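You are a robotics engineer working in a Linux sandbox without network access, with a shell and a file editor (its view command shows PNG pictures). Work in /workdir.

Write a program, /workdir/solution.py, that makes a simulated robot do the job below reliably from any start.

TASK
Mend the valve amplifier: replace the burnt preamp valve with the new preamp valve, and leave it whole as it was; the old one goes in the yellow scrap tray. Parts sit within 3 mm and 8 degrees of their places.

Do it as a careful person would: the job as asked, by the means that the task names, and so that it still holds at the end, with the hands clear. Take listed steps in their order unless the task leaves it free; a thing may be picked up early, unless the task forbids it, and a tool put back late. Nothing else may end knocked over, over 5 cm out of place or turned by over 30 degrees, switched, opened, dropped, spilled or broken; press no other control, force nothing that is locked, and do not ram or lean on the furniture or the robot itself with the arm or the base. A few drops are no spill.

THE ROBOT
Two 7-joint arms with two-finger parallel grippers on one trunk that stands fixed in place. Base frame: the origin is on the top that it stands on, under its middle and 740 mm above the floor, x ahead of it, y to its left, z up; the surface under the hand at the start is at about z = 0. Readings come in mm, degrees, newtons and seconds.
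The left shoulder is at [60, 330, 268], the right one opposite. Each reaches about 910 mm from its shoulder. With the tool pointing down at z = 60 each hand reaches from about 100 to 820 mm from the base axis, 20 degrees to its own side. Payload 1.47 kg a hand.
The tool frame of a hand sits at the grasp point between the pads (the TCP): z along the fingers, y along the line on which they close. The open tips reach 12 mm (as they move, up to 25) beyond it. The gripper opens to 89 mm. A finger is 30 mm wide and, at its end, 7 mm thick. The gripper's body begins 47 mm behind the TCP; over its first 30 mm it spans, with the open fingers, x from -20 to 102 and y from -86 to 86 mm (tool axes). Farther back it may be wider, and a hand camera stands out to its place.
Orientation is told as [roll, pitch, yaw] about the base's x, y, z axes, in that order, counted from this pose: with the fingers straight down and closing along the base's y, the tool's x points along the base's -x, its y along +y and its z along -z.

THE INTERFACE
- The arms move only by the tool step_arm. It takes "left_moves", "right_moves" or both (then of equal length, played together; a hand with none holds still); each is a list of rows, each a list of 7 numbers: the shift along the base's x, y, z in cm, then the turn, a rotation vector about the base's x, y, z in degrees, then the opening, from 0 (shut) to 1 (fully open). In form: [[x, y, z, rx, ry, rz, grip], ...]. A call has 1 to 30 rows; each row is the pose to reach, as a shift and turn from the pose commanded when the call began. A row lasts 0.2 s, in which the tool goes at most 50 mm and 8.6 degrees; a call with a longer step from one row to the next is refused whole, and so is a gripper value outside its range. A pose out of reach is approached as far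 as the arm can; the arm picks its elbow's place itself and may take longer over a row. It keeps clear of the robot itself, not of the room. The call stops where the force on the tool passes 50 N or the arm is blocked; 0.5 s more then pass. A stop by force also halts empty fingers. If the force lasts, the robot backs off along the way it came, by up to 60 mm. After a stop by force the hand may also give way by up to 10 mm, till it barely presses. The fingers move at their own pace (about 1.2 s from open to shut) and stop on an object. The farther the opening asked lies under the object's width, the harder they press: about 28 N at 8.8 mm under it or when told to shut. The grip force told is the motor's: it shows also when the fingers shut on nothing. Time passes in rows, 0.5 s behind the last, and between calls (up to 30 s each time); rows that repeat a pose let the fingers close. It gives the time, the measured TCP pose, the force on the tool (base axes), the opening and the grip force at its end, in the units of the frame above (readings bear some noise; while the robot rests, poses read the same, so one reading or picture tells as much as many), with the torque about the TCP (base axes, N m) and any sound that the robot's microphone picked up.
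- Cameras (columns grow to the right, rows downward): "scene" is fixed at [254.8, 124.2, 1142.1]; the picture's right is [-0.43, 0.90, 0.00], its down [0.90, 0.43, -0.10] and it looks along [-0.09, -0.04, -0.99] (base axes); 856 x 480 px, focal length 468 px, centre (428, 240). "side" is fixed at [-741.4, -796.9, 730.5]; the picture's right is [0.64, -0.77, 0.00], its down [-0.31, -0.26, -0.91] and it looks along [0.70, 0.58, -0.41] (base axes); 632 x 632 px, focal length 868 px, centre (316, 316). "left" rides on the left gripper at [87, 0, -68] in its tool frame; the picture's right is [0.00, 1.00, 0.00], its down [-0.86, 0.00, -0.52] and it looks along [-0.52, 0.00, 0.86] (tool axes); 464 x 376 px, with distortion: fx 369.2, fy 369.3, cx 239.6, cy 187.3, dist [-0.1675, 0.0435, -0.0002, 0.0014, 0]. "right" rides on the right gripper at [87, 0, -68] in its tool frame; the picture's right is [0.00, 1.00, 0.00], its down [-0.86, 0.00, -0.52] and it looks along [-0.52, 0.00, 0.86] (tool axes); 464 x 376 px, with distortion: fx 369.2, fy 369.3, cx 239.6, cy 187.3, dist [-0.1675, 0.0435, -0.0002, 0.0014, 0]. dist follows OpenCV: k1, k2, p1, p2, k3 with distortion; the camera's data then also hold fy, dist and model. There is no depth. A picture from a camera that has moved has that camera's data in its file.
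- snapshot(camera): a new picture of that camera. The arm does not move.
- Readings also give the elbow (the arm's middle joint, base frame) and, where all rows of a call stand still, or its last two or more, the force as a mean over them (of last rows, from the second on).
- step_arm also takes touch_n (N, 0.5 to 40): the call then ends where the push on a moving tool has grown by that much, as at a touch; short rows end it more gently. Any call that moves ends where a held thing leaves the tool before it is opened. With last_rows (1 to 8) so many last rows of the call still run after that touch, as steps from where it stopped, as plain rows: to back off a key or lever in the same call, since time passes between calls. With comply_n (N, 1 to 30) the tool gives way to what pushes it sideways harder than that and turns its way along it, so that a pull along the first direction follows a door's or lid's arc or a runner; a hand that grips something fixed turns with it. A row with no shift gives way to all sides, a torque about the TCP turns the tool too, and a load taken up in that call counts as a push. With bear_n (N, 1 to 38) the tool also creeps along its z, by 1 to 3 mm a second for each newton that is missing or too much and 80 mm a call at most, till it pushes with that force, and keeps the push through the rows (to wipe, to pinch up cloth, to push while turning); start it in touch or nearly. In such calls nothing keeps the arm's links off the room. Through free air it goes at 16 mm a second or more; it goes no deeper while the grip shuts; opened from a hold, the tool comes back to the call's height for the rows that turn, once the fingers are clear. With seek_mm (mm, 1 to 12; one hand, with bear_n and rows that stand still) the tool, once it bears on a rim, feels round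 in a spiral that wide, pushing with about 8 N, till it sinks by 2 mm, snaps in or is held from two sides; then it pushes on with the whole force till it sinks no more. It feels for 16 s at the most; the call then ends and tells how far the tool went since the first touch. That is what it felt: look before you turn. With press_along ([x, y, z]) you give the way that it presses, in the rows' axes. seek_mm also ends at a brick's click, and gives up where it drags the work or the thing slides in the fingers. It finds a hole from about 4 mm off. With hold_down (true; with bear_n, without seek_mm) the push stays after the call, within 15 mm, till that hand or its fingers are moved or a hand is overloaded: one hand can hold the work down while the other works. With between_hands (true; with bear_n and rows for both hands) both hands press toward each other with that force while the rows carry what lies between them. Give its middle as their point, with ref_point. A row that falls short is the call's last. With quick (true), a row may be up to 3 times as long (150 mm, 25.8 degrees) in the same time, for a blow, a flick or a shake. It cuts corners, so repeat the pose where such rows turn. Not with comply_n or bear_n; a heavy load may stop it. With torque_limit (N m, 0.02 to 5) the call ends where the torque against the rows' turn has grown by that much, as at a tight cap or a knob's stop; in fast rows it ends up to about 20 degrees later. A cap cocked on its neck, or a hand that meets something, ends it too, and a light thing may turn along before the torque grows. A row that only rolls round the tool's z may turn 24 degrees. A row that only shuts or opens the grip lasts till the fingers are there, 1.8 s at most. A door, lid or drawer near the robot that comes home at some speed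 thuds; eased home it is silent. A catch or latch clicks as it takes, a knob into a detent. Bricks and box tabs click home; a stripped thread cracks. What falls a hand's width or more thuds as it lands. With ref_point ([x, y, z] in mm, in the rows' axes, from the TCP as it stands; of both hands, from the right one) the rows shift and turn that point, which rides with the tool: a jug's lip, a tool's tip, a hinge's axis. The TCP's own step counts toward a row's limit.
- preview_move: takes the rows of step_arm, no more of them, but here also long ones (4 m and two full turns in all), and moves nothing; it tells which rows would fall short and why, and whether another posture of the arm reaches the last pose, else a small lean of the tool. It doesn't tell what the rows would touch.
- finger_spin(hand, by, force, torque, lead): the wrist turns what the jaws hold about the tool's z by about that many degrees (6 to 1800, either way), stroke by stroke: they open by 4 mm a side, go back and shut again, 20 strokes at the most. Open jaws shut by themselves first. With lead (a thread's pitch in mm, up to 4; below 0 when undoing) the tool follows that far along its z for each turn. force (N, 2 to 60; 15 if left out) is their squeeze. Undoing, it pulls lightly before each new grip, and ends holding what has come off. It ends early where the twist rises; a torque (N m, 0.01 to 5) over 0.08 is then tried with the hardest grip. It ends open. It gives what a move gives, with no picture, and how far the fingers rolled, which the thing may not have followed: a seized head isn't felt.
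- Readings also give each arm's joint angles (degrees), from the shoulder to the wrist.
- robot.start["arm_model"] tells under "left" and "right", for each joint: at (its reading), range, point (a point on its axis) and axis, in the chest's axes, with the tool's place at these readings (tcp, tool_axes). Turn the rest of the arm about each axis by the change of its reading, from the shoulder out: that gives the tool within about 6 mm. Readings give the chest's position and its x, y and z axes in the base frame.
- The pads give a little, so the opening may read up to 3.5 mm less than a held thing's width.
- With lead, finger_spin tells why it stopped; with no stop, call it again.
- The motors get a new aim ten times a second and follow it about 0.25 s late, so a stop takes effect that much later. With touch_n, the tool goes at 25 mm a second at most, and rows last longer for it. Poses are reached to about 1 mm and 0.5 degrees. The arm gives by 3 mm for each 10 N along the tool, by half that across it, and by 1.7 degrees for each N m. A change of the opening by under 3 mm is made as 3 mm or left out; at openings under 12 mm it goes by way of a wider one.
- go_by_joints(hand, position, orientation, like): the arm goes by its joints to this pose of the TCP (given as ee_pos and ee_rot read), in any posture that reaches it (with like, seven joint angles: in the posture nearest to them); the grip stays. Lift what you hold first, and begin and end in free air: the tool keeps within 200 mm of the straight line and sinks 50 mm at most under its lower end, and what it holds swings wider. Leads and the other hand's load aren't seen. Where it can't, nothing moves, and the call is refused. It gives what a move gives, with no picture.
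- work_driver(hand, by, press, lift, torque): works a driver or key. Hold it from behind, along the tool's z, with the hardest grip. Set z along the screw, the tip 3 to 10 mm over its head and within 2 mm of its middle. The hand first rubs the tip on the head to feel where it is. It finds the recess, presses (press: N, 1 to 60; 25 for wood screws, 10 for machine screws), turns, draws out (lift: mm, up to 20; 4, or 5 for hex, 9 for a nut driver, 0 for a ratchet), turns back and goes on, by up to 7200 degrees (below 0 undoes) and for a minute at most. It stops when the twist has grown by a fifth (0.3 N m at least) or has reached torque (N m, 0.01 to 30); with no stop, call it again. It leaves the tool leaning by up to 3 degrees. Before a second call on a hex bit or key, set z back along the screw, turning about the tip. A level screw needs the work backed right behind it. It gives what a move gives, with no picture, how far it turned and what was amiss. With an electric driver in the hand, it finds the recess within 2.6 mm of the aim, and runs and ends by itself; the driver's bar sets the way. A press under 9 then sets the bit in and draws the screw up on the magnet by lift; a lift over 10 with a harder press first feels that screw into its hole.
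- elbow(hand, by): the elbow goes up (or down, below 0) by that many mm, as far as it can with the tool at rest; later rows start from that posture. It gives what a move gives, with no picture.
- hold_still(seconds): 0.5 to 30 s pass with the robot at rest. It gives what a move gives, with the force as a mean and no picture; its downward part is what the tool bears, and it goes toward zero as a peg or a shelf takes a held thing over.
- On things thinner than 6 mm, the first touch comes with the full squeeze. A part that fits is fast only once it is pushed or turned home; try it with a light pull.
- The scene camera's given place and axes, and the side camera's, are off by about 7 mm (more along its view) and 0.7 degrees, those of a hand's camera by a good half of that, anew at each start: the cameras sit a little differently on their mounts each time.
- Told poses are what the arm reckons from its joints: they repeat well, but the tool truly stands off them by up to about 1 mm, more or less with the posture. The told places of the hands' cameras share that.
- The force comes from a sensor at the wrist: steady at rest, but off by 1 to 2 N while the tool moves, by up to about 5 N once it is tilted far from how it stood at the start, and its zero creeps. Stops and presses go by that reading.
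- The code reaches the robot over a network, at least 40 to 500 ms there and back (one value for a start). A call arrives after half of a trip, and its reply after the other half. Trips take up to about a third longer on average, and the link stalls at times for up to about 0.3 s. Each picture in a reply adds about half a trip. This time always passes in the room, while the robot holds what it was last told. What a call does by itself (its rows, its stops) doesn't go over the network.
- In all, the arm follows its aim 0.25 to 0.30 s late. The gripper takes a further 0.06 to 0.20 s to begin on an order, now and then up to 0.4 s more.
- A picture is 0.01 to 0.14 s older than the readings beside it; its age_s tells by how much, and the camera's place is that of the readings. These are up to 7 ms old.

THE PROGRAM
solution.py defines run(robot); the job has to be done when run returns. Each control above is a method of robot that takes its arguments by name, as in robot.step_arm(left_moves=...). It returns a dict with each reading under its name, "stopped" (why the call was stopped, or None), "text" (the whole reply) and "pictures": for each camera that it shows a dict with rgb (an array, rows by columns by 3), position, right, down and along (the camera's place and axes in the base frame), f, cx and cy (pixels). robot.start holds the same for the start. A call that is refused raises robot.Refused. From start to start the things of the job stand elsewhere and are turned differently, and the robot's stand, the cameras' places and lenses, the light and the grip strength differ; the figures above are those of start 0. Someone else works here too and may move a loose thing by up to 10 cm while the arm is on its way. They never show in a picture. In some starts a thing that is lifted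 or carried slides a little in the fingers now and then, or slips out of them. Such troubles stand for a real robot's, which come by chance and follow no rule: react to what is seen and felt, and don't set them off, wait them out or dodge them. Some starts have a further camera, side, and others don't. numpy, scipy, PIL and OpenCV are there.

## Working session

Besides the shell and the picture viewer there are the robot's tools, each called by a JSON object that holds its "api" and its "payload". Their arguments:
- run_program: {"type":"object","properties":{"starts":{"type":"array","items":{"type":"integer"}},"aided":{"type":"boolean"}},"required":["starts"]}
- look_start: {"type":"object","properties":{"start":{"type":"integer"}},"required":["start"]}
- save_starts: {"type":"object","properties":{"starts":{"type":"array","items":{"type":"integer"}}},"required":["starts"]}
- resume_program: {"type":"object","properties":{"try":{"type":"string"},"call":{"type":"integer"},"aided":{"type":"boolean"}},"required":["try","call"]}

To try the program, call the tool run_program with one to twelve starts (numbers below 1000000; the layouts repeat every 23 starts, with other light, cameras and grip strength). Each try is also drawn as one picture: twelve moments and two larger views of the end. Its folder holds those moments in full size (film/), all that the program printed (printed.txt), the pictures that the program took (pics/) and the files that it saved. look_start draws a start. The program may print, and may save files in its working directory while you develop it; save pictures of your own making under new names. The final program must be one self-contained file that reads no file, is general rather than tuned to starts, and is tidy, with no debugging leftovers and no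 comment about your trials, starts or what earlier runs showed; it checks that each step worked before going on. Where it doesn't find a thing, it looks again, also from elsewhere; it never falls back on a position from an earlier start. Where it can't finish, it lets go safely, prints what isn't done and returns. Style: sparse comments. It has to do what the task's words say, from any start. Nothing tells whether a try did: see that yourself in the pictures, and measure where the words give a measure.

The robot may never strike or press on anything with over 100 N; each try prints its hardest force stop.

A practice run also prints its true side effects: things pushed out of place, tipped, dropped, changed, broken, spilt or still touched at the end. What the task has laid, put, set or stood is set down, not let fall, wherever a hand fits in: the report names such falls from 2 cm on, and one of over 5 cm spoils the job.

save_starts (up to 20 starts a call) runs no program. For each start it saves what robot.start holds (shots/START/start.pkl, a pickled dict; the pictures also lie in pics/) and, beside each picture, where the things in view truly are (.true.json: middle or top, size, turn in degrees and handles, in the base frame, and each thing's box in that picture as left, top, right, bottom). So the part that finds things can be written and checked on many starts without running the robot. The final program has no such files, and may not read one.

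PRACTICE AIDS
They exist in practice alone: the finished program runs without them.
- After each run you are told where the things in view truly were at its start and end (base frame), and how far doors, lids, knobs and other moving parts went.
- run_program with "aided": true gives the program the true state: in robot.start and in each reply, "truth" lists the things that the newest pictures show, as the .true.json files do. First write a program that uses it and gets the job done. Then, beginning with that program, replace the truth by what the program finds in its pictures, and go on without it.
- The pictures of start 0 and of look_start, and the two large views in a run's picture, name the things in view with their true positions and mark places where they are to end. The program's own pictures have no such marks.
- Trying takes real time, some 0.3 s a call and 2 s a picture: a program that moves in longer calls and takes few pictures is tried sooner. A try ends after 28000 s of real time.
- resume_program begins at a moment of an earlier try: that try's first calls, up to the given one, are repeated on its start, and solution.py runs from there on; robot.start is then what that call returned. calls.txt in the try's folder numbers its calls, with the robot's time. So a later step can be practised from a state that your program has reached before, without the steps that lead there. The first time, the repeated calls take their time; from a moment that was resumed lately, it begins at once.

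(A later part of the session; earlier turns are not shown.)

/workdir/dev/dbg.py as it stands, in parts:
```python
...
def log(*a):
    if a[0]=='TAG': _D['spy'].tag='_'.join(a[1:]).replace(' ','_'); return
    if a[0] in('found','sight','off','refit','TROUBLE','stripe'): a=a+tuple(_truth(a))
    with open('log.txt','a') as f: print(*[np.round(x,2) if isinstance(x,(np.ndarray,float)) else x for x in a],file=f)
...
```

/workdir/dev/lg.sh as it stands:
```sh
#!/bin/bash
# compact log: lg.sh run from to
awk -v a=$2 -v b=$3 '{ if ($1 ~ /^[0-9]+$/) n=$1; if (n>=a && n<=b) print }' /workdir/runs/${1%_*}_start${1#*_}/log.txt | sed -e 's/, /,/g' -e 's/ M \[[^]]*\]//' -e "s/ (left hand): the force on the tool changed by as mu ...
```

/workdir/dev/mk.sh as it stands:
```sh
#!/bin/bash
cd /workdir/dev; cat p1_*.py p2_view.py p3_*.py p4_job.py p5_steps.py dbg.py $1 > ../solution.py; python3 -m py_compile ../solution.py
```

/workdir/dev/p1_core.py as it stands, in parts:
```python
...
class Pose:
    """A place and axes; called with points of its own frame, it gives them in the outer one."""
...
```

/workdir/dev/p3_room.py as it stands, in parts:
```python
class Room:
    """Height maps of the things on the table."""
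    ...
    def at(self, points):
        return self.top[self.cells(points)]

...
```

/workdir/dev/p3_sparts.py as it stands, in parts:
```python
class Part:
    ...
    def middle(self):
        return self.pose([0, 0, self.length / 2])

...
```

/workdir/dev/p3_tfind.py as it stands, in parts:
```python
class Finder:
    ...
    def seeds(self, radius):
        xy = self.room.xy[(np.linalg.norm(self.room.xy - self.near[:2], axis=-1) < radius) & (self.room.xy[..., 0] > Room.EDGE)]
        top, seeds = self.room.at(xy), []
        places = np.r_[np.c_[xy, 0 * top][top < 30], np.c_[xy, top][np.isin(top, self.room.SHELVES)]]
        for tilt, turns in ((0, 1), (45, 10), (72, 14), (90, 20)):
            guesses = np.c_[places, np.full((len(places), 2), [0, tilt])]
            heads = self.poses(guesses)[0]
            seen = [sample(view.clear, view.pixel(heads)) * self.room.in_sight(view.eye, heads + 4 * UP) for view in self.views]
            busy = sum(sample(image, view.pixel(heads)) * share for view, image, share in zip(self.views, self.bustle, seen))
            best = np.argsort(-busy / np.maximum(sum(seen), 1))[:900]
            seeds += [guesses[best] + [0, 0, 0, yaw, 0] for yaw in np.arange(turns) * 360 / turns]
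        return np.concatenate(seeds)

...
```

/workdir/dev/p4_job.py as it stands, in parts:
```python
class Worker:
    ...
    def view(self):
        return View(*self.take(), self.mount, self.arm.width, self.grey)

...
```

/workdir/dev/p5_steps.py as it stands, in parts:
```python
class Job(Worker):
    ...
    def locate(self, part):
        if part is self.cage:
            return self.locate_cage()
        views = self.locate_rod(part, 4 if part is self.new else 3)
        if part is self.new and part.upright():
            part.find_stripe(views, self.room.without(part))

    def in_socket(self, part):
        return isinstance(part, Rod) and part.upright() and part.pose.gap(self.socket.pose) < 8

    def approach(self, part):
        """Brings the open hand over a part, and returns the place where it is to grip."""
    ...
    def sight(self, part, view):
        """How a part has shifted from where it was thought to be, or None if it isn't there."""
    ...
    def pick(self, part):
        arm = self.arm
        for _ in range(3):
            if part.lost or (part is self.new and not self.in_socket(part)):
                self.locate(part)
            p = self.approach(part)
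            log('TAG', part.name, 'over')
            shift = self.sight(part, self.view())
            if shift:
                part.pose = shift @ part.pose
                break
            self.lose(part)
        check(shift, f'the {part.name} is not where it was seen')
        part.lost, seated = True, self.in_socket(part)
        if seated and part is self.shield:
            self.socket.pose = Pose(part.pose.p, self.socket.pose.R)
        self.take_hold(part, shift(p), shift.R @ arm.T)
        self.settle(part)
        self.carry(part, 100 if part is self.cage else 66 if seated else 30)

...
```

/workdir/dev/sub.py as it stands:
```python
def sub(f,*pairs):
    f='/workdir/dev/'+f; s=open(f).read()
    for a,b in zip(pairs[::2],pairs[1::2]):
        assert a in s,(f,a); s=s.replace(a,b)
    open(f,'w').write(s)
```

```bash
cd /workdir/dev; grep -n "TROUBLE\|^found\|^sight\|^lead\|^grasp" ../runs/027_start78/log.txt | cut -c1-200; cat train2.py; cat labels.py cases.py
```

```text
24:grasp 0.0 30 [134.9   19.85 176.  ] [ 0.   -0.   90.16]
79:found [ 266.56 -330.58    4.     -7.49    0.  ] 3.15
87:lead [  69.22 -158.19   12.     -5.93    0.  ] 2.72
96:found [  69.62 -158.32   12.      5.15    0.  ] 2.0 | T [69.0, -158.0, 39.0] 141.0 0
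101:grasp 14.4 39 [  69.62 -158.32   60.  ] [  -0.     -0.   -126.57]
103:sight [-2.1   1.75  0.  ] 3.68 | T [69.0, -158.0, 39.0] 141.0 0
133:grasp 15.19 44 [278.97 242.71  50.7 ] [ 0.    0.   45.16]
144:TROUBLE the arm was stopped on its way | T [274.0, 199.0, 14.0] 25.0 89
153:lead [287.2  175.22   0.   297.88  90.  ] -1.24
161:found [288.36 175.9    0.   298.68  90.  ] 0.3 | T [274.0, 200.0, 13.0] 29.0 90
165:grasp 199.15 44 [283.02 189.87  32.21] [  2.64  16.74 -61.68]
167:sight [30.66  4.02  0.  ] -10.12 | T [213.0, 273.0, 13.0] -140.0 90
176:lead [232.16 251.57   0.   309.44  90.  ] -0.99
183:found [232.39 252.98   0.   310.79  90.  ] -0.31 | T [213.0, 273.0, 13.0] -140.0 90
186:grasp 87.45 44 [219.58 267.82  31.23] [ 36.32 -16.63 126.67]
188:sight [-4.54  0.77  0.  ] -6.21 | T [213.0, 273.0, 13.0] -140.0 90
197:lead [231.79 252.2    0.   307.67  90.  ] -0.72
204:found [232.59 252.6    0.   310.19  90.  ] -0.16 | T [213.0, 273.0, 13.0] -140.0 90
207:grasp 87.35 44 [219.94 267.58  31.23] [ 36.15 -16.79 126.09]
209:sight [-4.84  1.32  0.  ] -6.15 | T [213.0, 273.0, 13.0] -140.0 90
211:TROUBLE the shield is not where it was seen | T [213.0, 273.0, 13.0] -140.0 90
220:lead [231.62 252.32   0.   307.92  90.  ] -0.54
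227:found [232.56 252.7    0.   310.49  90.  ] -0.1 | T [213.0, 273.0, 13.0] -140.0 90
230:grasp 87.35 44 [219.83 267.61  31.23] [ 36.24 -16.71 126.38]
232:sight [-4.19  0.77  0.  ] -6.4 | T [213.0, 273.0, 13.0] -140.0 90
241:lead [231.51 252.36   0.   308.48  90.  ] -0.46
248:found [232.63 252.76   0.   310.71  90.  ] -0.13 | T [213.0, 273.0, 13.0] -140.0 90
251:grasp 87.35 44 [219.84 267.62  31.23] [ 36.3  -16.65 126.59]
253:sight [-4.45  1.02  0.  ] -6.27 | T [213.0, 273.0, 13.0] -140.0 90
262:lead [231.35 251.97   0.   307.33  90.  ] -0.56
269:found [232.61 252.61   0.   310.32  90.  ] -0.08 | T [213.0, 273.0, 13.0] -140.0 90
272:grasp 87.35 44 [219.92 267.55  31.23] [ 36.19 -16.75 126.22]
274:sight [-4.66  1.07  0.  ] -6.49 | T [213.0, 273.0, 13.0] -140.0 90
276:TROUBLE the shield is not where it was seen | T [213.0, 273.0, 13.0] -140.0 90
285:lead [231.55 252.18   0.   307.77  90.  ] -0.55
292:found [232.52 252.68   0.   310.09  90.  ] -0.11 | T [213.0, 273.0, 13.0] -140.0 90
295:grasp 87.35 44 [219.89 267.68  31.23] [ 36.13 -16.81 125.99]
297:sight [-4.29  0.32  0.  ] -6.45 | T [213.0, 273.0, 13.0] -140.0 90
306:lead [231.6  252.29   0.   307.71  90.  ] -0.36
313:found [232.52 252.96   0.   310.89  90.  ] -0.11 | T [213.0, 273.0, 13.0] -140.0 90
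316:grasp 87.35 44 [219.68 267.79  31.23] [ 36.35 -16.61 126.76]
318:sight [-3.85  1.2   0.  ] -6.14 | T [213.0, 273.0, 13.0] -140.0 90
327:lead [231.44 252.05   0.   307.67  90.  ] -0.57
334:found [232.67 252.57   0.   310.18  90.  ] 0.01 | T [213.0, 273.0, 13.0] -140.0 90
337:grasp 87.35 44 [220.01 267.55  31.23] [ 36.15 -16.79 126.08]
339:sight [-4.66  1.4   0.  ] -6.36 | T [213.0, 273.0, 13.0] -140.0 90
341:TROUBLE the shield is not where it was seen | T [213.0, 273.0, 13.0] -140.0 90
import sys,time; sys.path.insert(0,'/workdir/dev')
from cases import *
from labels import *
globals().update({k:v for k,v in g.items() if k not in('log',)})
from scipy.optimize import minimize
np.set_printoptions(precision=2,suppress=True,linewidth=220)
rng=np.random.default_rng(1)
ROD={'v':('new valve',True),'d':('new valve',True),'o':('burnt valve',True),'s':('shield',False)}
def true_X(f,H,A):
    X=np.array([[H[0],H[1],0,bearing(A),round(np.degrees(np.arccos(np.clip(A[2],-1,1))))]],float)
    if X[0,4]>85: X[0,4]=90
    if X[0,4]<5: X[0,4]=0
    X[0,2]=H[2]-f.poses(X)[0][0,2]
    if abs(X[0,2])<3: X[0,2]=0
    return X
def write(L):
    out='\n\nLOOKS = {\n'
    for n,two in L.items():
        out+=f"    '{n}': ("+(',\n'+' '*(len(n)+9)).join('dict('+', '.join(f'{a}={b:g}' for a,b in w.items())+')' for w in two)+'),\n'
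    open('/workdir/dev/p1_looks.py','w').write(out[:-2]+'}\n')
def mine(kinds,verbose,only=None):
  for case in all_cases():
    d,k,t,key=case['d'],case['k'],case['t'],case['key']
    kk='v' if k=='d' else k
    if kk not in kinds or (only and only not in key): continue
    rod=Valve(ROD[k][0]) if ROD[k][1] else Shield(); H,A=true_pose(case)
    f_=f'/tmp/data_{kk}.pkl'; DATA=DD.setdefault(kk,pickle.load(open(f_,'rb')) if os.path.exists(f_) else {})
    for tag,V,room in view_sets(case):
        t0=time.time(); far='far' in tag
        M_=[np.eye(3)-np.outer(v.axes[:,2],v.axes[:,2]) for v in V]; aim=np.linalg.solve(sum(M_)+1e-6*np.eye(3),sum(m@v.eye for m,v in zip(M_,V)))
        away=d>'015' and len(V)>1 and np.linalg.norm((aim-H)[:2])>(150 if far else 50)
        if len(V)<2 and d>'015': continue
        f=Finder(rod,V,room,aim if away else H+rng.normal(0,25 if far else 4,3)*[1,1,0])
        S=f.seeds(150 if far else 60)
        if not len(S): continue
        S=S[np.argsort(-f.score(S))]
        X,s=f.refine(S); tt=time.time()-t0
        Xa=np.r_[X,f.refine(S,1,1.5)[0],f.refine(S[S[:,4]==0],3)[0],f.refine(S[S[:,4]>0],3)[0]]
        Xt0=true_X(f,H,A)
        if Xt0[0,4]==90:
            fl=Xt0.copy(); fl[0,:2]=(H-A*(2*rod.top-rod.length))[:2]; fl[0,3]+=180; Xa=np.r_[Xa,f.refine(fl.repeat(3,0),4,1.5)[0]]
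        sa=f.score(Xa); F,cnt=f.mean_traits(Xa); Hs,As=f.poses(Xa)
        mid=lambda H,A:H-A*(rod.top-rod.length/2)
        err=np.linalg.norm(mid(Hs,As)-mid(H,A),axis=1); ang=np.degrees(np.arccos(np.clip(As@A,-1,1)))
        bad=((err>13)|(ang>40))&(cnt>0)
        Xt,st=f.refine(Xt0.repeat(4,0),4,.6); Ft,ct=f.mean_traits(Xt[:1]); names=list(F)
        M=np.array([F[n] for n in names]).T; pen=sa-np.where(Xa[:,4]==0,*(sum(w*F.get(n,1) for n,w in l.items()) for l in rod.looks))
        D=DATA.setdefault((key,tag),dict(neg=np.zeros((0,len(names)+2)))); D['names']=names
        D['pos']=np.r_[[Ft[n][0] for n in names],Xt[0,4]==0] if ct[0]>0 and not case.get('hard') and not away else None; D['w']=1+1.5*(15<Xt0[0,4]<75)
        new=np.c_[M,Xa[:,4]==0,np.minimum(pen,0)*(pen<-.6)][bad][np.argsort(-sa[bad])]
        D['neg']=np.r_[D['neg'],new[new[:,-2]==0][:30],new[new[:,-2]==1][:20]][-250:]
        ok=err[0]<6 and ang[0]<15; riv=sa[bad].max() if bad.any() else -9
        if away:
            if riv>-3.5: print(key,tag,'AWAY rival %.1f'%riv,X[0].round(),flush=True)
        elif not ok or verbose or st[0]<0 or riv>st[0]-1: print(key,tag.ljust(5),'t%d'%Xt0[0,4],len(V),ct[0],'%.1fs'%tt,'OK ' if ok else 'BAD','true %.1f'%st[0],'best %.1f'%s[0],'rival %.1f'%riv,'err %.1f ang %.0f'%(err[0],ang[0]),X[0].round() if not ok else '',flush=True)
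  for kk in DD: pickle.dump(DD[kk],open(f'/tmp/data_{kk}.pkl','wb'))
def solve(kinds):
  for kk in kinds:
    D=list(pickle.load(open(f'/tmp/data_{kk}.pkl','rb')).values()); names=D[0]['names']; two=[]
    for up in (1,0):
        P=np.array([v['pos'][:-1] for v in D if v['pos'] is not None and v['pos'][-1]==up]).reshape(-1,len(names))
        Wp=np.array([v.get('w',1) for v in D if v['pos'] is not None and v['pos'][-1]==up])
        N_=[v['neg'][v['neg'][:,-2]==up] for v in D]; N_=[n for n in N_ if len(n)]
        Nf=np.concatenate(N_); idx=np.repeat(np.arange(len(N_)),[len(n) for n in N_]); k=len(P)/len(N_)
        def loss(w):
            zp=P@w[:-1]+w[-1]; z=Nf[:,:-2]@w[:-1]+w[-1]+Nf[:,-1]
            e=np.exp(np.minimum(2*z,60)); S=np.bincount(idx,e)+1e-30; zz=np.log(S)/2
            l=(Wp*np.logaddexp(0,1-zp)).sum()+np.logaddexp(0,zz).sum()*k**.5+.05*(w[:-1]**2).sum()+.25*np.sqrt(w[:-1]**2+.003).sum()
            gp=-Wp/(1+np.exp(zp-1)); gn=(k**.5/(1+np.exp(-zz)))[idx]*e/S[idx]
            return l,np.r_[P.T@gp+Nf[:,:-2].T@gn+.1*w[:-1]+.25*w[:-1]/np.sqrt(w[:-1]**2+.003),gp.sum()+gn.sum()]
        w=minimize(loss,np.zeros(len(names)+1),jac=True).x
        small=abs(w[:-1])<.3; w[-1]+=P.mean(0)[small]@w[:-1][small]
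        two.append({**{n:round(x,1) for n,x,sm in zip(names,w,small) if not sm},'bias':round(w[-1],1)})
        print(kk,'up' if up else 'lying',len(P),{a:float(b) for a,b in two[-1].items()})
    L=lib('p1_looks')['LOOKS']; L[ROD[kk][0]]=tuple(two); write(L); LOOKS[ROD[kk][0]]=tuple(two)
DD={}
if __name__=='__main__':
    import io,contextlib
    n=int(sys.argv[2])
    for i in range(n):
        with contextlib.redirect_stdout(io.StringIO() if i<n-1 else sys.stdout): mine(sys.argv[1],'-v' in sys.argv,([a[2:] for a in sys.argv if a.startswith('-k')]+[None])[0])
        if '-n' not in sys.argv:
            with contextlib.redirect_stdout(io.StringIO() if i<n-1 else sys.stdout): solve(sys.argv[1])
from cases import *
FLIP={'20_19v88','25_41v119','25_42v82','13_12o','13_2d','13_23d','13_5s','13_8o','14_42v','16_19v80','16_19v185','19_65v13','19_60s125','19_62o182','19_64o116','19_66o258','19_67o162','19_66s226'}
HARD={'12_4d'}
def all_cases():
    for d,k,t in cases():
        key=f'{d[1:3]}_{d[9:]}{k}'
        yield dict(d=d,k=k,t=t,key=key,hard=key in HARD,sets={x:[p['n'] for p in pickle.load(open(f'/workdir/runs/{d}/pics.pkl','rb')) if p['tag']==k+x] for x in('far','near')})
def true_pose(c):
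    t=c['t']; top,L=(57,57) if c['k']=='s' else (39.5,54)
    p=np.array(t['centre']); y=np.radians(t['yaw']+90+180*(c['key'] in FLIP)); ti=np.radians(t['tilt'])
    a=np.array([np.cos(y)*np.sin(ti),np.sin(y)*np.sin(ti),np.cos(ti)])
    if t['tilt']<5: p[2]=t['foot_top_z'][0]+L/2
    return p+a*(top-L/2),a
def view_sets(c):
    d=c['d']; room=room_of(d,cage=c['k']=='v' and d<'015'); o=offline(d); S=shots(d)
    for tag,ns in c['sets'].items():
        V=[mkview(p,o['mount'],o['grey']) for p in S if p['n'] in ns]
        if V: yield tag,V,room
SKIP={'19_60s158','19_62s134'}
_old=all_cases
PART={'new':'v','shield':'s','burnt':'o'}
def all_cases():
    yield from _old()
    for d in sorted(x.split('/')[-1] for x in glob.glob('/workdir/runs/0*') if x.split('/')[-1]>'015'):
        f=f'/workdir/runs/{d}/pics.pkl'
        if not os.path.exists(f): continue
        P=pickle.load(open(f,'rb')); groups=[]
        if sum(p['tag']=='survey' for p in P)<3 or not P[0]['truth']: continue
        last=None
        for p in P:
            w=p['tag'].split('_')
            if w[0] in PART and w[-1] in('far','near'):
                if last==p['tag'] and len(groups[-1][2])<(3 if w[-1]=='far' or w[0]!='new' else 4): groups[-1][2].append(p)
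                else: groups.append((PART[w[0]],w[-1],[p]))
            last=p['tag']
        cs=[]
        for k,tag,ps in groups:
            T=[t for p in ps for t in p['truth'] if t['name']==N[k]]
            if not T and len(ps)>1:
                cs.append(dict(d=d,k=k,t=dict(centre=[2000,2000,27],yaw=0,tilt=0,foot_top_z=[0,54]),key=f'{d[1:3]}_{d[9:]}{k}{ps[0]["n"]}x',sets={tag:[q['n'] for q in ps]})); continue
            if len(T)<2 or T[0]['centre']!=T[-1]['centre']: continue
            t=T[0]; p=ps[0]['pic']
            same=[c for c in cs if c['k']==k and c['t']['centre']==t['centre']]
            if same: same[-1]['sets'][tag+('' if tag not in same[-1]['sets'] else str(ps[0]['n']))]=[q['n'] for q in ps]
            else: cs.append(dict(d=d,k=k,t=t,key=f'{d[1:3]}_{d[9:]}{k}{ps[0]["n"]}',sets={tag:[q['n'] for q in ps]}))
        for c in cs:
            c['hard']=c['key'] in HARD
            if c['key'] not in SKIP: yield c
import sys,pickle,os; sys.path.insert(0,'/workdir/dev')
from ds import *
import types
g=lib('p1_core','p1_looks','p2_view','p3_room','p3_sparts','p3_tfind','p4_job','p5_steps'); g['log']=lambda *a:None
N={'v':'new preamp valve','d':'new preamp valve','s':'valve shield','o':'burnt preamp valve'}
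START=pickle.load(open('/workdir/shots/0/start.pkl','rb'))
def offline(d):
    """mount, grey, room things for a run"""
    f=f'/tmp/cache_{d}.pkl'
    if os.path.exists(f): return pickle.load(open(f,'rb'))
    S=[p for p in shots(d) if p['tag']=='survey']
    job=g['Job'](types.SimpleNamespace(start=START))
    job.shots=[(p['pic'],np.array(p['pos'],float),g['camera_axes'](p['pic'])@TOLD[1].T) for p in S]; job.told=TOLD; job.map_table()
    out=dict(mount=job.mount,grey=job.grey,things={k:v.astype(np.float16) for k,v in job.room.things.items()},bare=job.room.bare)
    pickle.dump(out,open(f,'wb')); return out
def mkview(p,mount,grey):
    q=p['pic']; T=np.array([q[k] for k in('right','down','along')]).T@TOLD[1].T
    v=g['View'](q,np.array(p['pos'],float),T,mount,p['w'],grey); v.info=p; return v
def load(d,tags):
    o=offline(d); return [mkview(p,o['mount'],o['grey']) for p in shots(d,tags)]
def room_of(d,cage=True):
    o=offline(d); r=g['Room'](); r.things={k:v.astype(float) for k,v in o['things'].items()}; r.bare=o['bare']
    r.put('x' if cage else 'cage'); return r
RUNS=[d.split('/')[-1] for d in sorted(glob.glob('/workdir/runs/01[0-4]_*'))]
def cases(runs=RUNS):
    for d in runs:
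        P=pickle.load(open(f'/workdir/runs/{d}/pics.pkl','rb'))
        for k in 'vsod':
            T=[t for p in P if p['tag'] in(k+'far',k+'near') for t in p['truth'] if t['name']==N[k]]
            if T: yield d,k,T[-1]
```

```bash
cd /workdir/dev; ./lg.sh 027_78 133 192 230; cat mont.py; cat signs.py; cat dbg.py
```

```text
134 221.5 [241.5,199.6,148.0] [-0.2,0.0,33.6] F [-0.1,-0.4,0.0] w 0.0 J [44,-50,-9,169,-7,60,-104]  ['stopped in row 6 (left hand): the held thing left the tool; the commanded pose is now the measured one']
TROUBLE the arm was stopped on its way | T [274.0,199.0,14.0] 25.0 89
135 224.4 [241.6,199.6,247.6] [-0.2,0.1,33.6] F [0.4,-0.7,-0.5] w 0.0 J [45,-53,-7,154,-5,79,-104]  
136 226.0 [241.7,199.5,248.0] [-0.1,0.1,33.6] F [0.3,-0.5,-0.5] w 56.0 J [45,-53,-7,154,-5,79,-104]  
138 227.6 [204.1,259.1,279.0] [-0.2,0.0,19.9] F [0.4,-0.3,-0.2] w 56.0 J [46,-69,-10,154,-10,95,-117]  
139 snap shield_far
141 229.7 [182.6,138.2,257.4] [0.2,0.0,44.9] F [0.3,-0.4,0.0] w 56.0 J [45,-52,8,152,6,80,-85]  
142 snap shield_far
144 233.9 [315.7,158.6,257.9] [0.1,-0.2,150.1] F [0.4,-0.7,-0.2] w 56.0 J [8,-35,20,141,12,72,-8]  
145 snap shield_far
lead [287.2  175.22   0.   297.88  90.  ] -1.24
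147 240.0 [282.7,218.5,128.7] [-0.1,0.2,-119.8] F [0.1,-0.3,0.0] w 56.0 J [-9,-47,39,165,32,58,61]  
148 snap shield_near
149 elbo l t 241.4 [282.8,217.4,128.7] [-0.1,0.2,-119.9] F [0.2,-0.1,-0.1] w 56.0 J [9,-40,19,167,15,52,74] {'by': 120} ['left hand out of reach,approached as far as the arm can: row 1']
151 245.2 [291.7,191.5,128.5] [-0.1,0.1,150.1] F [0.3,-0.5,-0.3] w 56.0 J [27,-33,3,164,2,48,0]  
152 snap shield_near
154 249.4 [265.6,182.3,128.4] [-0.1,0.1,60.2] F [-0.1,-0.3,-0.4] w 56.0 J [46,-38,-12,166,-9,51,-76]  
155 snap shield_near
found [288.36 175.9    0.   298.68  90.  ] 0.3 | T [274.0,200.0,13.0] 29.0 90
156 255.7 [265.6,182.3,128.4] [-0.1,0.1,60.2] F [-0.1,-0.2,-0.3] w 44.0 J [46,-38,-12,166,-9,51,-76]  
158 261.5 [277.7,187.1,92.5] [-11.1,-1.4,-136.2] F [0.3,-0.4,-0.1] w 44.0 J [15,-20,19,159,6,51,72]  
159 264.4 [283.2,190.0,74.1] [-6.1,14.9,-62.9] F [-0.1,-0.5,-0.2] w 44.0 J [2,-12,31,155,5,51,146]  
grasp 199.15 44 [283.02 189.87  32.21] [  2.64  16.74 -61.68]
160 snap shield_over
sight [30.66  4.02  0.  ] -10.12 | T [213.0,273.0,13.0] -140.0 90
161 265.9 [282.6,189.7,134.1] [-6.1,14.7,-62.9] F [0.1,0.0,-0.3] w 44.0 J [4,-22,28,151,8,64,142]  
162 267.1 [282.7,189.6,134.1] [-6.1,14.8,-62.9] F [0.1,0.0,-0.2] w 56.0 J [4,-22,29,151,8,64,142]  
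164 269.4 [201.9,202.4,264.0] [0.1,0.1,-80.0] F [0.1,-0.1,-0.3] w 56.0 J [18,-63,14,154,12,88,124]  
165 snap shield_far
167 271.4 [295.5,282.7,241.3] [0.0,0.2,-104.8] F [0.0,-0.4,-0.5] w 56.0 J [17,-49,-4,153,-4,75,90]  
168 snap shield_far
170 275.4 [357.0,179.8,241.2] [-0.1,-0.2,164.8] F [0.4,0.0,-0.1] w 56.0 J [46,-28,-17,140,-8,67,19]  
171 snap shield_far
lead [232.16 251.57   0.   309.44  90.  ] -0.99
173 282.3 [213.3,293.2,128.4] [0.2,-0.1,-89.9] F [0.2,-0.4,0.2] w 56.0 J [13,-75,0,181,0,74,103]  
174 snap shield_near
176 286.3 [234.0,275.0,128.0] [0.3,-0.2,-179.9] F [0.5,0.0,-0.2] w 56.0 J [32,-64,-18,177,-17,67,31]  
177 snap shield_near
179 290.7 [210.5,254.5,128.6] [-0.2,0.2,75.0] F [0.6,0.0,-0.2] w 56.0 J [56,-78,-34,177,-34,80,-49]  
180 snap shield_near
found [232.39 252.98   0.   310.79  90.  ] -0.31 | T [213.0,273.0,13.0] -140.0 90
181 296.7 [210.5,254.5,128.6] [-0.2,0.1,75.1] F [0.5,-0.1,-0.4] w 44.0 J [56,-78,-34,177,-34,80,-49]  
183 299.7 [220.2,267.7,72.8] [0.1,-32.1,130.7] F [0.3,0.1,-0.3] w 44.0 J [64,-17,-34,160,-19,67,-2]  
grasp 87.45 44 [219.58 267.82  31.23] [ 36.32 -16.63 126.67]
184 snap shield_over
sight [-4.54  0.77  0.  ] -6.21 | T [213.0,273.0,13.0] -140.0 90
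185 301.2 [219.7,267.8,133.6] [0.1,-31.8,130.6] F [0.3,-0.2,0.0] w 44.0 J [64,-29,-31,156,-19,82,0]  
186 302.2 [219.6,267.9,133.4] [0.1,-31.9,130.6] F [0.2,-0.1,0.0] w 56.0 J [64,-29,-31,156,-19,82,0]  
188 307.8 [129.1,200.2,240.9] [-0.1,0.2,-20.0] F [0.0,0.2,-0.1] w 56.0 J [100,-81,-20,160,-20,99,-105]  
189 snap shield_far
191 313.6 [274.7,215.7,240.9] [0.1,0.1,134.9] F [0.4,-0.3,-0.3] w 56.0 J [54,-51,-20,152,-16,77,0]  
192 snap shield_far
import sys
from PIL import Image, ImageDraw
def mont(files,out,cols,scale=1.0,labels=None,crop=None):
    ims=[Image.open(f).convert('RGB') if isinstance(f,str) else Image.fromarray(f) for f in files]
    if crop: ims=[i.crop(crop) for i in ims]
    ims=[i.resize((int(i.width*scale),int(i.height*scale)),Image.LANCZOS) for i in ims]
    w=max(i.width for i in ims);h=max(i.height for i in ims)
    rows=(len(ims)+cols-1)//cols
    M=Image.new('RGB',(w*cols,h*rows))
    for k,i in enumerate(ims):
        M.paste(i,((k%cols)*w,(k//cols)*h))
        ImageDraw.Draw(M).text(((k%cols)*w+3,(k//cols)*h+3),str(labels[k]) if labels else (files[k][-28:] if isinstance(files[k],str) else str(k)),fill=(255,255,0))
    M.save(out)
if __name__=='__main__':
    mont(sys.argv[4:],sys.argv[1],int(sys.argv[2]),float(sys.argv[3]))
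import sys; sys.path.insert(0,'/workdir/dev')
from labels import *
ims=[];labs=[]
for c in all_cases():
    if c['t']['tilt']<10 or c['k'] not in sys.argv[1] or (len(sys.argv)>2 and c['key']<sys.argv[2]): continue
    H,A=true_pose(c)
    sets=list(view_sets(c)); V=sets[-1][1][:3]
    for v in V:
        im=v.info['pic']['rgb'].copy(); cv2.circle(im,tuple(np.int32(v.pixel(H+A*(22 if c['k']!='s' else 8)))),3,(0,255,0),-1)
        ims.append(crop(v.info,H-A*(12 if c['k']!='s' else 28),48,133,1.5,im))
    ims+=[np.zeros((133,133,3),np.uint8)]*(3-len(V)); labs+=[c['key'],'','']
mont(ims,'/tmp/m1.png',9,1,labs)

import pickle as _pk
_D={}
def log(*a):
    if a[0]=='TAG': _D['spy'].tag='_'.join(a[1:]).replace(' ','_'); return
    if a[0] in('found','sight','off','refit','TROUBLE','stripe'): a=a+tuple(_truth(a))
    with open('log.txt','a') as f: print(*[np.round(x,2) if isinstance(x,(np.ndarray,float)) else x for x in a],file=f)
class Spy:
    def __init__(s,r): s.r=r; s.start=r.start; s.Refused=r.Refused; s.n=0; s.truth={}; s.tag=''; s.note(r.start); s.pics=[]; s.last=r.start; _D['spy']=s
    def note(s,o):
        for t in o.get('truth',[]): s.truth[t['name']+('_top' if 'top' in t else '')]=t
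    def __getattr__(s,name):
        def call(**kw):
            s.n+=1
            try: o=getattr(s.r,name)(**kw)
            except s.Refused as e:
                log(s.n,name,'REFUSED',str(e)[:200]); raise
            s.note(o)
            opt={k:v for k,v in kw.items() if not k.endswith('_moves') and k not in('position','orientation','like','hand')}
            h='right' if 'right_moves' in kw or kw.get('hand')=='right' else 'left'
            if name=='snapshot':
                p=dict(o['pictures'][kw['camera']]); p.pop('rgb')
                s.pics.append(dict(n=s.n,tag=s.tag,cam=kw['camera'],pic=p,truth=o.get('truth'),pos=s.last['left_ee_pos'],rot=s.last['left_ee_rot'],w=s.last['left_grip_width']))
                cv2.imwrite(f"v{s.n:03d}_{s.tag}.png",o['pictures'][kw['camera']]['rgb'][...,::-1])
                _pk.dump(s.pics,open('pics.pkl','wb'))
                log(s.n,'snap',s.tag)
            elif name=='preview_move':
                if 'every row is in reach' not in o['text']: log(s.n,'preview',o['text'][:120])
            else:
                s.last=o
                extra=[l[:150] for l in o['text'].split('\n') if not l.startswith(('left_','right_','time','chest','left joints allow','right joints allow'))]
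                log(s.n,name[:4],h[0],'t',o['time'],o[h+'_ee_pos'],o[h+'_ee_rot'],'F',o[h+'_contact_force'],'M',o[h+'_moment'],'w',o[h+'_grip_width'],'J',[int(j) for j in o[h+'_joint angles']],opt or '',extra or '')
            return o
        return call

NAMES={'cage':'valve cage','shield':'valve shield','burnt':'burnt preamp valve','new':'new preamp valve','socket':'new preamp valve'}
def _truth(a):
    s=_D['spy']; t=s.truth.get(NAMES.get(s.tag.split('_')[0]))
    return ['| T',t['centre'],t['yaw'],t['tilt']] if t else []
def log_job(job):
    _D['job']=job
    if 'hook' in globals(): hook(job)
```

```bash
cd /workdir/runs/027_start78; python3 /workdir/dev/mont.py /tmp/m1.png 3 0.9 v148* v160* v174* v177* v180* v184*
```

```text
(no output)
```

View /tmp/m1.png

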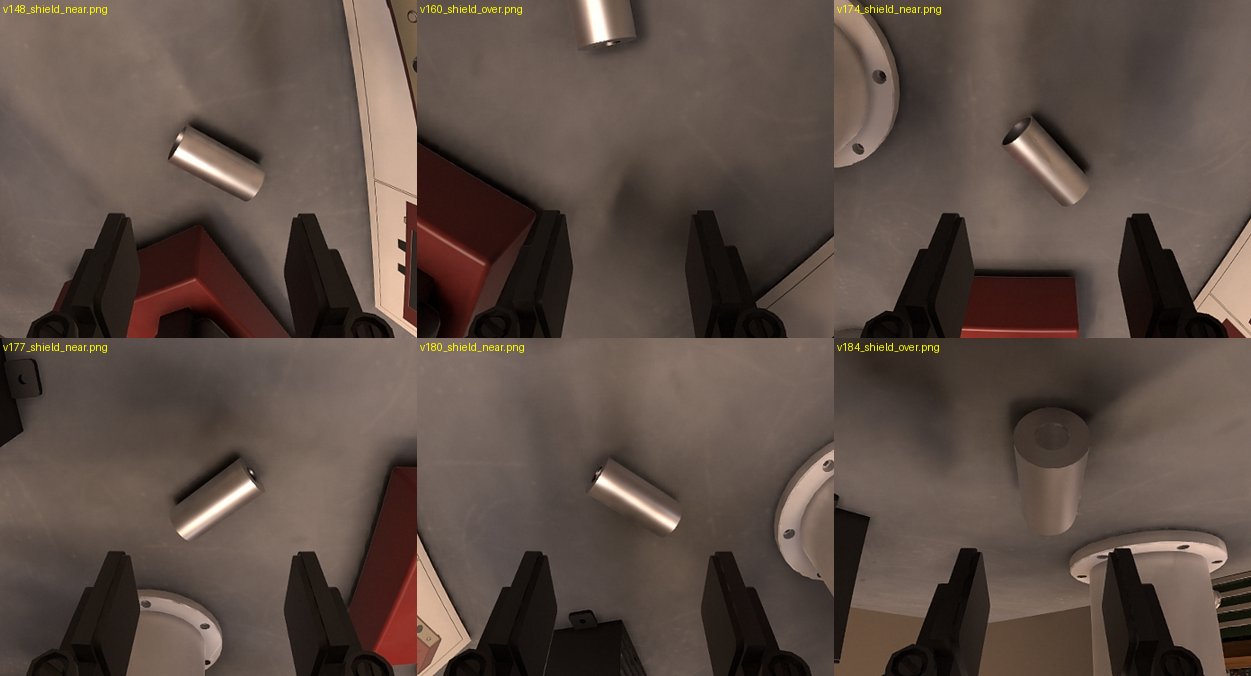

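```bash
cd /workdir/dev; diff p1_looks.py old/p1_looks_b.py && echo same; python3 - <<'E'
from sub import sub
sub('p5_steps.py','''        for _ in range(3):
            if part.lost or (part is self.new and not self.in_socket(part)):
                self.locate(part)
            p = self.approach(part)
            log('TAG', part.name, 'over')
            shift = self.sight(part, self.view())
            if shift:
''','''        for doubts in range(3):
            before = part.middle()
            if part.lost or (part is self.new and not self.in_socket(part)):
                self.locate(part)
            found_again = doubts and np.linalg.norm(part.middle() - before) < 3
            p = self.approach(part)
            log('TAG', part.name, 'over')
            shift = self.sight(part, self.view()) or (found_again and Pose())
            if shift:
''')
sub('p3_tfind.py','''        xy = self.room.xy[(np.linalg.norm(self.room.xy - self.near[:2], axis=-1) < radius) & (self.room.xy[..., 0] > Room.EDGE)]
        top, seeds = self.room.at(xy), []
        places = np.r_[np.c_[xy, 0 * top][top < 30], np.c_[xy, top][np.isin(top, self.room.SHELVES)]]
''','''        xy = self.room.xy[self.room.xy[..., 0] > Room.EDGE]
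        top, seeds = self.room.at(xy), []
        places = np.r_[np.c_[xy, 0 * top][top < 30], np.c_[xy, top][np.isin(top, Room.SHELVES)]]
        away = np.linalg.norm(places[:, :2] - self.near[:2], axis=1)
        places = places[away < radius + away.min()]
''')
E
python3 signs.py s 25; grep -n "TROUBLE" ../runs/02[0-7]*/log.txt | grep -v 027_start78 | cut -c1-170
```

```text
same
../runs/020_start18/log.txt:167:TROUBLE the new valve is out of reach | T [35.0, -217.0, 10.0] 95.0 90
../runs/020_start18/log.txt:220:TROUBLE the new valve is out of reach | T [35.0, -217.0, 10.0] 95.0 90
../runs/020_start18/log.txt:279:TROUBLE the new valve is out of reach | T [35.0, -217.0, 10.0] 95.0 90
../runs/020_start18/log.txt:332:TROUBLE the new valve is out of reach | T [35.0, -217.0, 10.0] 95.0 90
../runs/023_start27/log.txt:148:TROUBLE the shield is askew in the fingers | T [135.0, 127.0, 161.0] -104.0 0
../runs/023_start27/log.txt:171:TROUBLE the shield is askew in the fingers | T [134.0, 126.0, 161.0] -120.0 0
../runs/023_start27/log.txt:194:TROUBLE the shield is askew in the fingers | T [135.0, 126.0, 161.0] -120.0 0
../runs/023_start27/log.txt:217:TROUBLE the shield is askew in the fingers | T [135.0, 126.0, 161.0] -120.0 0
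../runs/023_start28/log.txt:123:TROUBLE the arm was stopped on its way | T [112.0, -139.0, 24.0] 14.0 42
../runs/023_start28/log.txt:127:TROUBLE the arm was stopped on its way | T [112.0, -139.0, 24.0] 14.0 42
../runs/023_start28/log.txt:149:TROUBLE the arm was stopped on its way | T [112.0, -139.0, 24.0] 14.0 42
../runs/023_start28/log.txt:169:TROUBLE the arm was stopped on its way | T [112.0, -139.0, 24.0] 14.0 42
../runs/023_start29/log.txt:151:TROUBLE the shield is askew in the fingers | T [135.0, 126.0, 161.0] -90.0 0
../runs/023_start29/log.txt:174:TROUBLE the shield is askew in the fingers | T [134.0, 127.0, 160.0] -90.0 0
../runs/023_start29/log.txt:197:TROUBLE the shield is askew in the fingers | T [135.0, 127.0, 161.0] -90.0 0
../runs/023_start29/log.txt:220:TROUBLE the shield is askew in the fingers | T [134.0, 126.0, 161.0] -90.0 0
../runs/023_start31/log.txt:131:TROUBLE the new valve does not sit right | T [135.0, 76.0, 90.0] -89.0 0
../runs/023_start31/log.txt:163:TROUBLE the new valve does not sit right | T [136.0, 76.0, 89.0] -91.0 2
../runs/023_start31/log.txt:195:TROUBLE the new valve does not sit right | T [136.0, 76.0, 89.0] -90.0 3
../runs/023_start31/log.txt:227:TROUBLE the new valve does not sit right | T [137.0, 76.0, 89.0] -90.0 5
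../runs/023_start41/log.txt:97:TROUBLE the new valve is out of reach | T [35.0, -217.0, 10.0] 95.0 90
../runs/023_start41/log.txt:109:TROUBLE the new valve is out of reach | T [35.0, -217.0, 10.0] 95.0 90
../runs/023_start41/log.txt:121:TROUBLE the new valve is out of reach | T [35.0, -217.0, 10.0] 95.0 90
../runs/023_start41/log.txt:133:TROUBLE the new valve is out of reach | T [35.0, -217.0, 10.0] 95.0 90
../runs/024_start27/log.txt:33:TROUBLE the cage did not come up | T [135.0, 70.0, 116.0] -90.0 0
../runs/024_start27/log.txt:187:TROUBLE the cage did not come up | T [269.0, 519.0, 55.0] -91.0 0
../runs/024_start28/log.txt:36:TROUBLE the cage slipped out | T [288.0, 492.0, 55.0] -90.0 0
../runs/024_start28/log.txt:171:TROUBLE there is no place for the new valve | T [111.0, -140.0, 53.0] 13.0 43
../runs/024_start28/log.txt:173:TROUBLE there is no place for the new valve | T [111.0, -140.0, 153.0] 13.0 43
../runs/024_start28/log.txt:175:TROUBLE there is no place for the new valve | T [111.0, -139.0, 238.0] 13.0 43
../runs/024_start28/log.txt:177:TROUBLE there is no place for the new valve | T [111.0, -140.0, 238.0] 13.0 43
../runs/024_start28/log.txt:179:TROUBLE there is no place for the new valve | T [111.0, -140.0, 238.0] 13.0 43
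../runs/024_start28/log.txt:181:TROUBLE there is no place for the new valve | T [111.0, -140.0, 238.0] 13.0 43
../runs/024_start41/log.txt:173:TROUBLE the new valve is not where it was seen | T [299.0, -183.0, 11.0] 130.0 90
../runs/024_start41/log.txt:203:TROUBLE the arm was stopped on its way | T [306.0, -186.0, 48.0] 154.0 3
../runs/024_start41/log.txt:207:TROUBLE the arm was stopped on its way | T [304.0, -187.0, 136.0] 154.0 3
../runs/024_start41/log.txt:211:TROUBLE the arm was stopped on its way | T [303.0, -187.0, 139.0] 153.0 1
../runs/024_start41/log.txt:215:TROUBLE the arm was stopped on its way | T [302.0, -187.0, 128.0] 154.0 0
../runs/024_start41/log.txt:218:TROUBLE the arm was stopped on its way | T [301.0, -187.0, 107.0] 153.0 0
../runs/025_start28/log.txt:158:TROUBLE the new valve is out of reach | T [112.0, -139.0, 24.0] 14.0 42
../runs/025_start42/log.txt:202:TROUBLE the cage did not come up | T [288.0, 485.0, 55.0] -90.0 0
../runs/025_start42/log.txt:223:TROUBLE the arm was stopped on its way | T [262.0, 405.0, 55.0] -90.0 0
../runs/026_start46/log.txt:33:TROUBLE the cage did not come up | T [135.0, 20.0, 116.0] -90.0 0
../runs/026_start54/log.txt:34:TROUBLE the arm was stopped on its way | T [258.0, 390.0, 55.0] -90.0 0
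../runs/027_start82/log.txt:172:TROUBLE the cage did not come up | T [254.0, 531.0, 55.0] -90.0 0
```

View /tmp/m1.png

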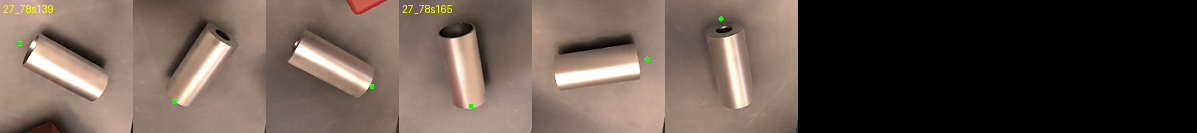

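```bash
cd /workdir/dev; sed -i "s/^FLIP={/FLIP={'27_78s139',/" labels.py; rm -rf /tmp/devt; mkdir /tmp/devt; cp *.py /tmp/devt/; cd /tmp/devt; sed -i 's#/workdir/dev#/tmp/devt#g' *.py; ls -la /tmp/data_*; grep -n "dev" ds.py base.py | head; export OMP_NUM_THREADS=1; nohup sh -c 'python3 train2.py v 4 > /tmp/train_v.txt 2>&1; python3 train2.py s 2 > /tmp/train_s.txt 2>&1' >/dev/null 2>&1 &
cd /workdir/dev; ./mk.sh ""
```

```text
-rw-r--r-- 1 agent agent  872223 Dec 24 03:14 /tmp/data_o.pkl
-rw-r--r-- 1 agent agent  872223 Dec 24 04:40 /tmp/data_o.pkl.bak
-rw-r--r-- 1 agent agent  995170 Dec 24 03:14 /tmp/data_s.pkl
-rw-r--r-- 1 agent agent  995170 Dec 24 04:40 /tmp/data_s.pkl.bak
-rw-r--r-- 1 agent agent 3271291 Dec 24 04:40 /tmp/data_v.pkl.bak
ds.py:2:sys.path.insert(0,'/tmp/devt')
ds.py:25:    exec(''.join(open(f'/tmp/devt/{p}.py').read() for p in parts),g); return g
```

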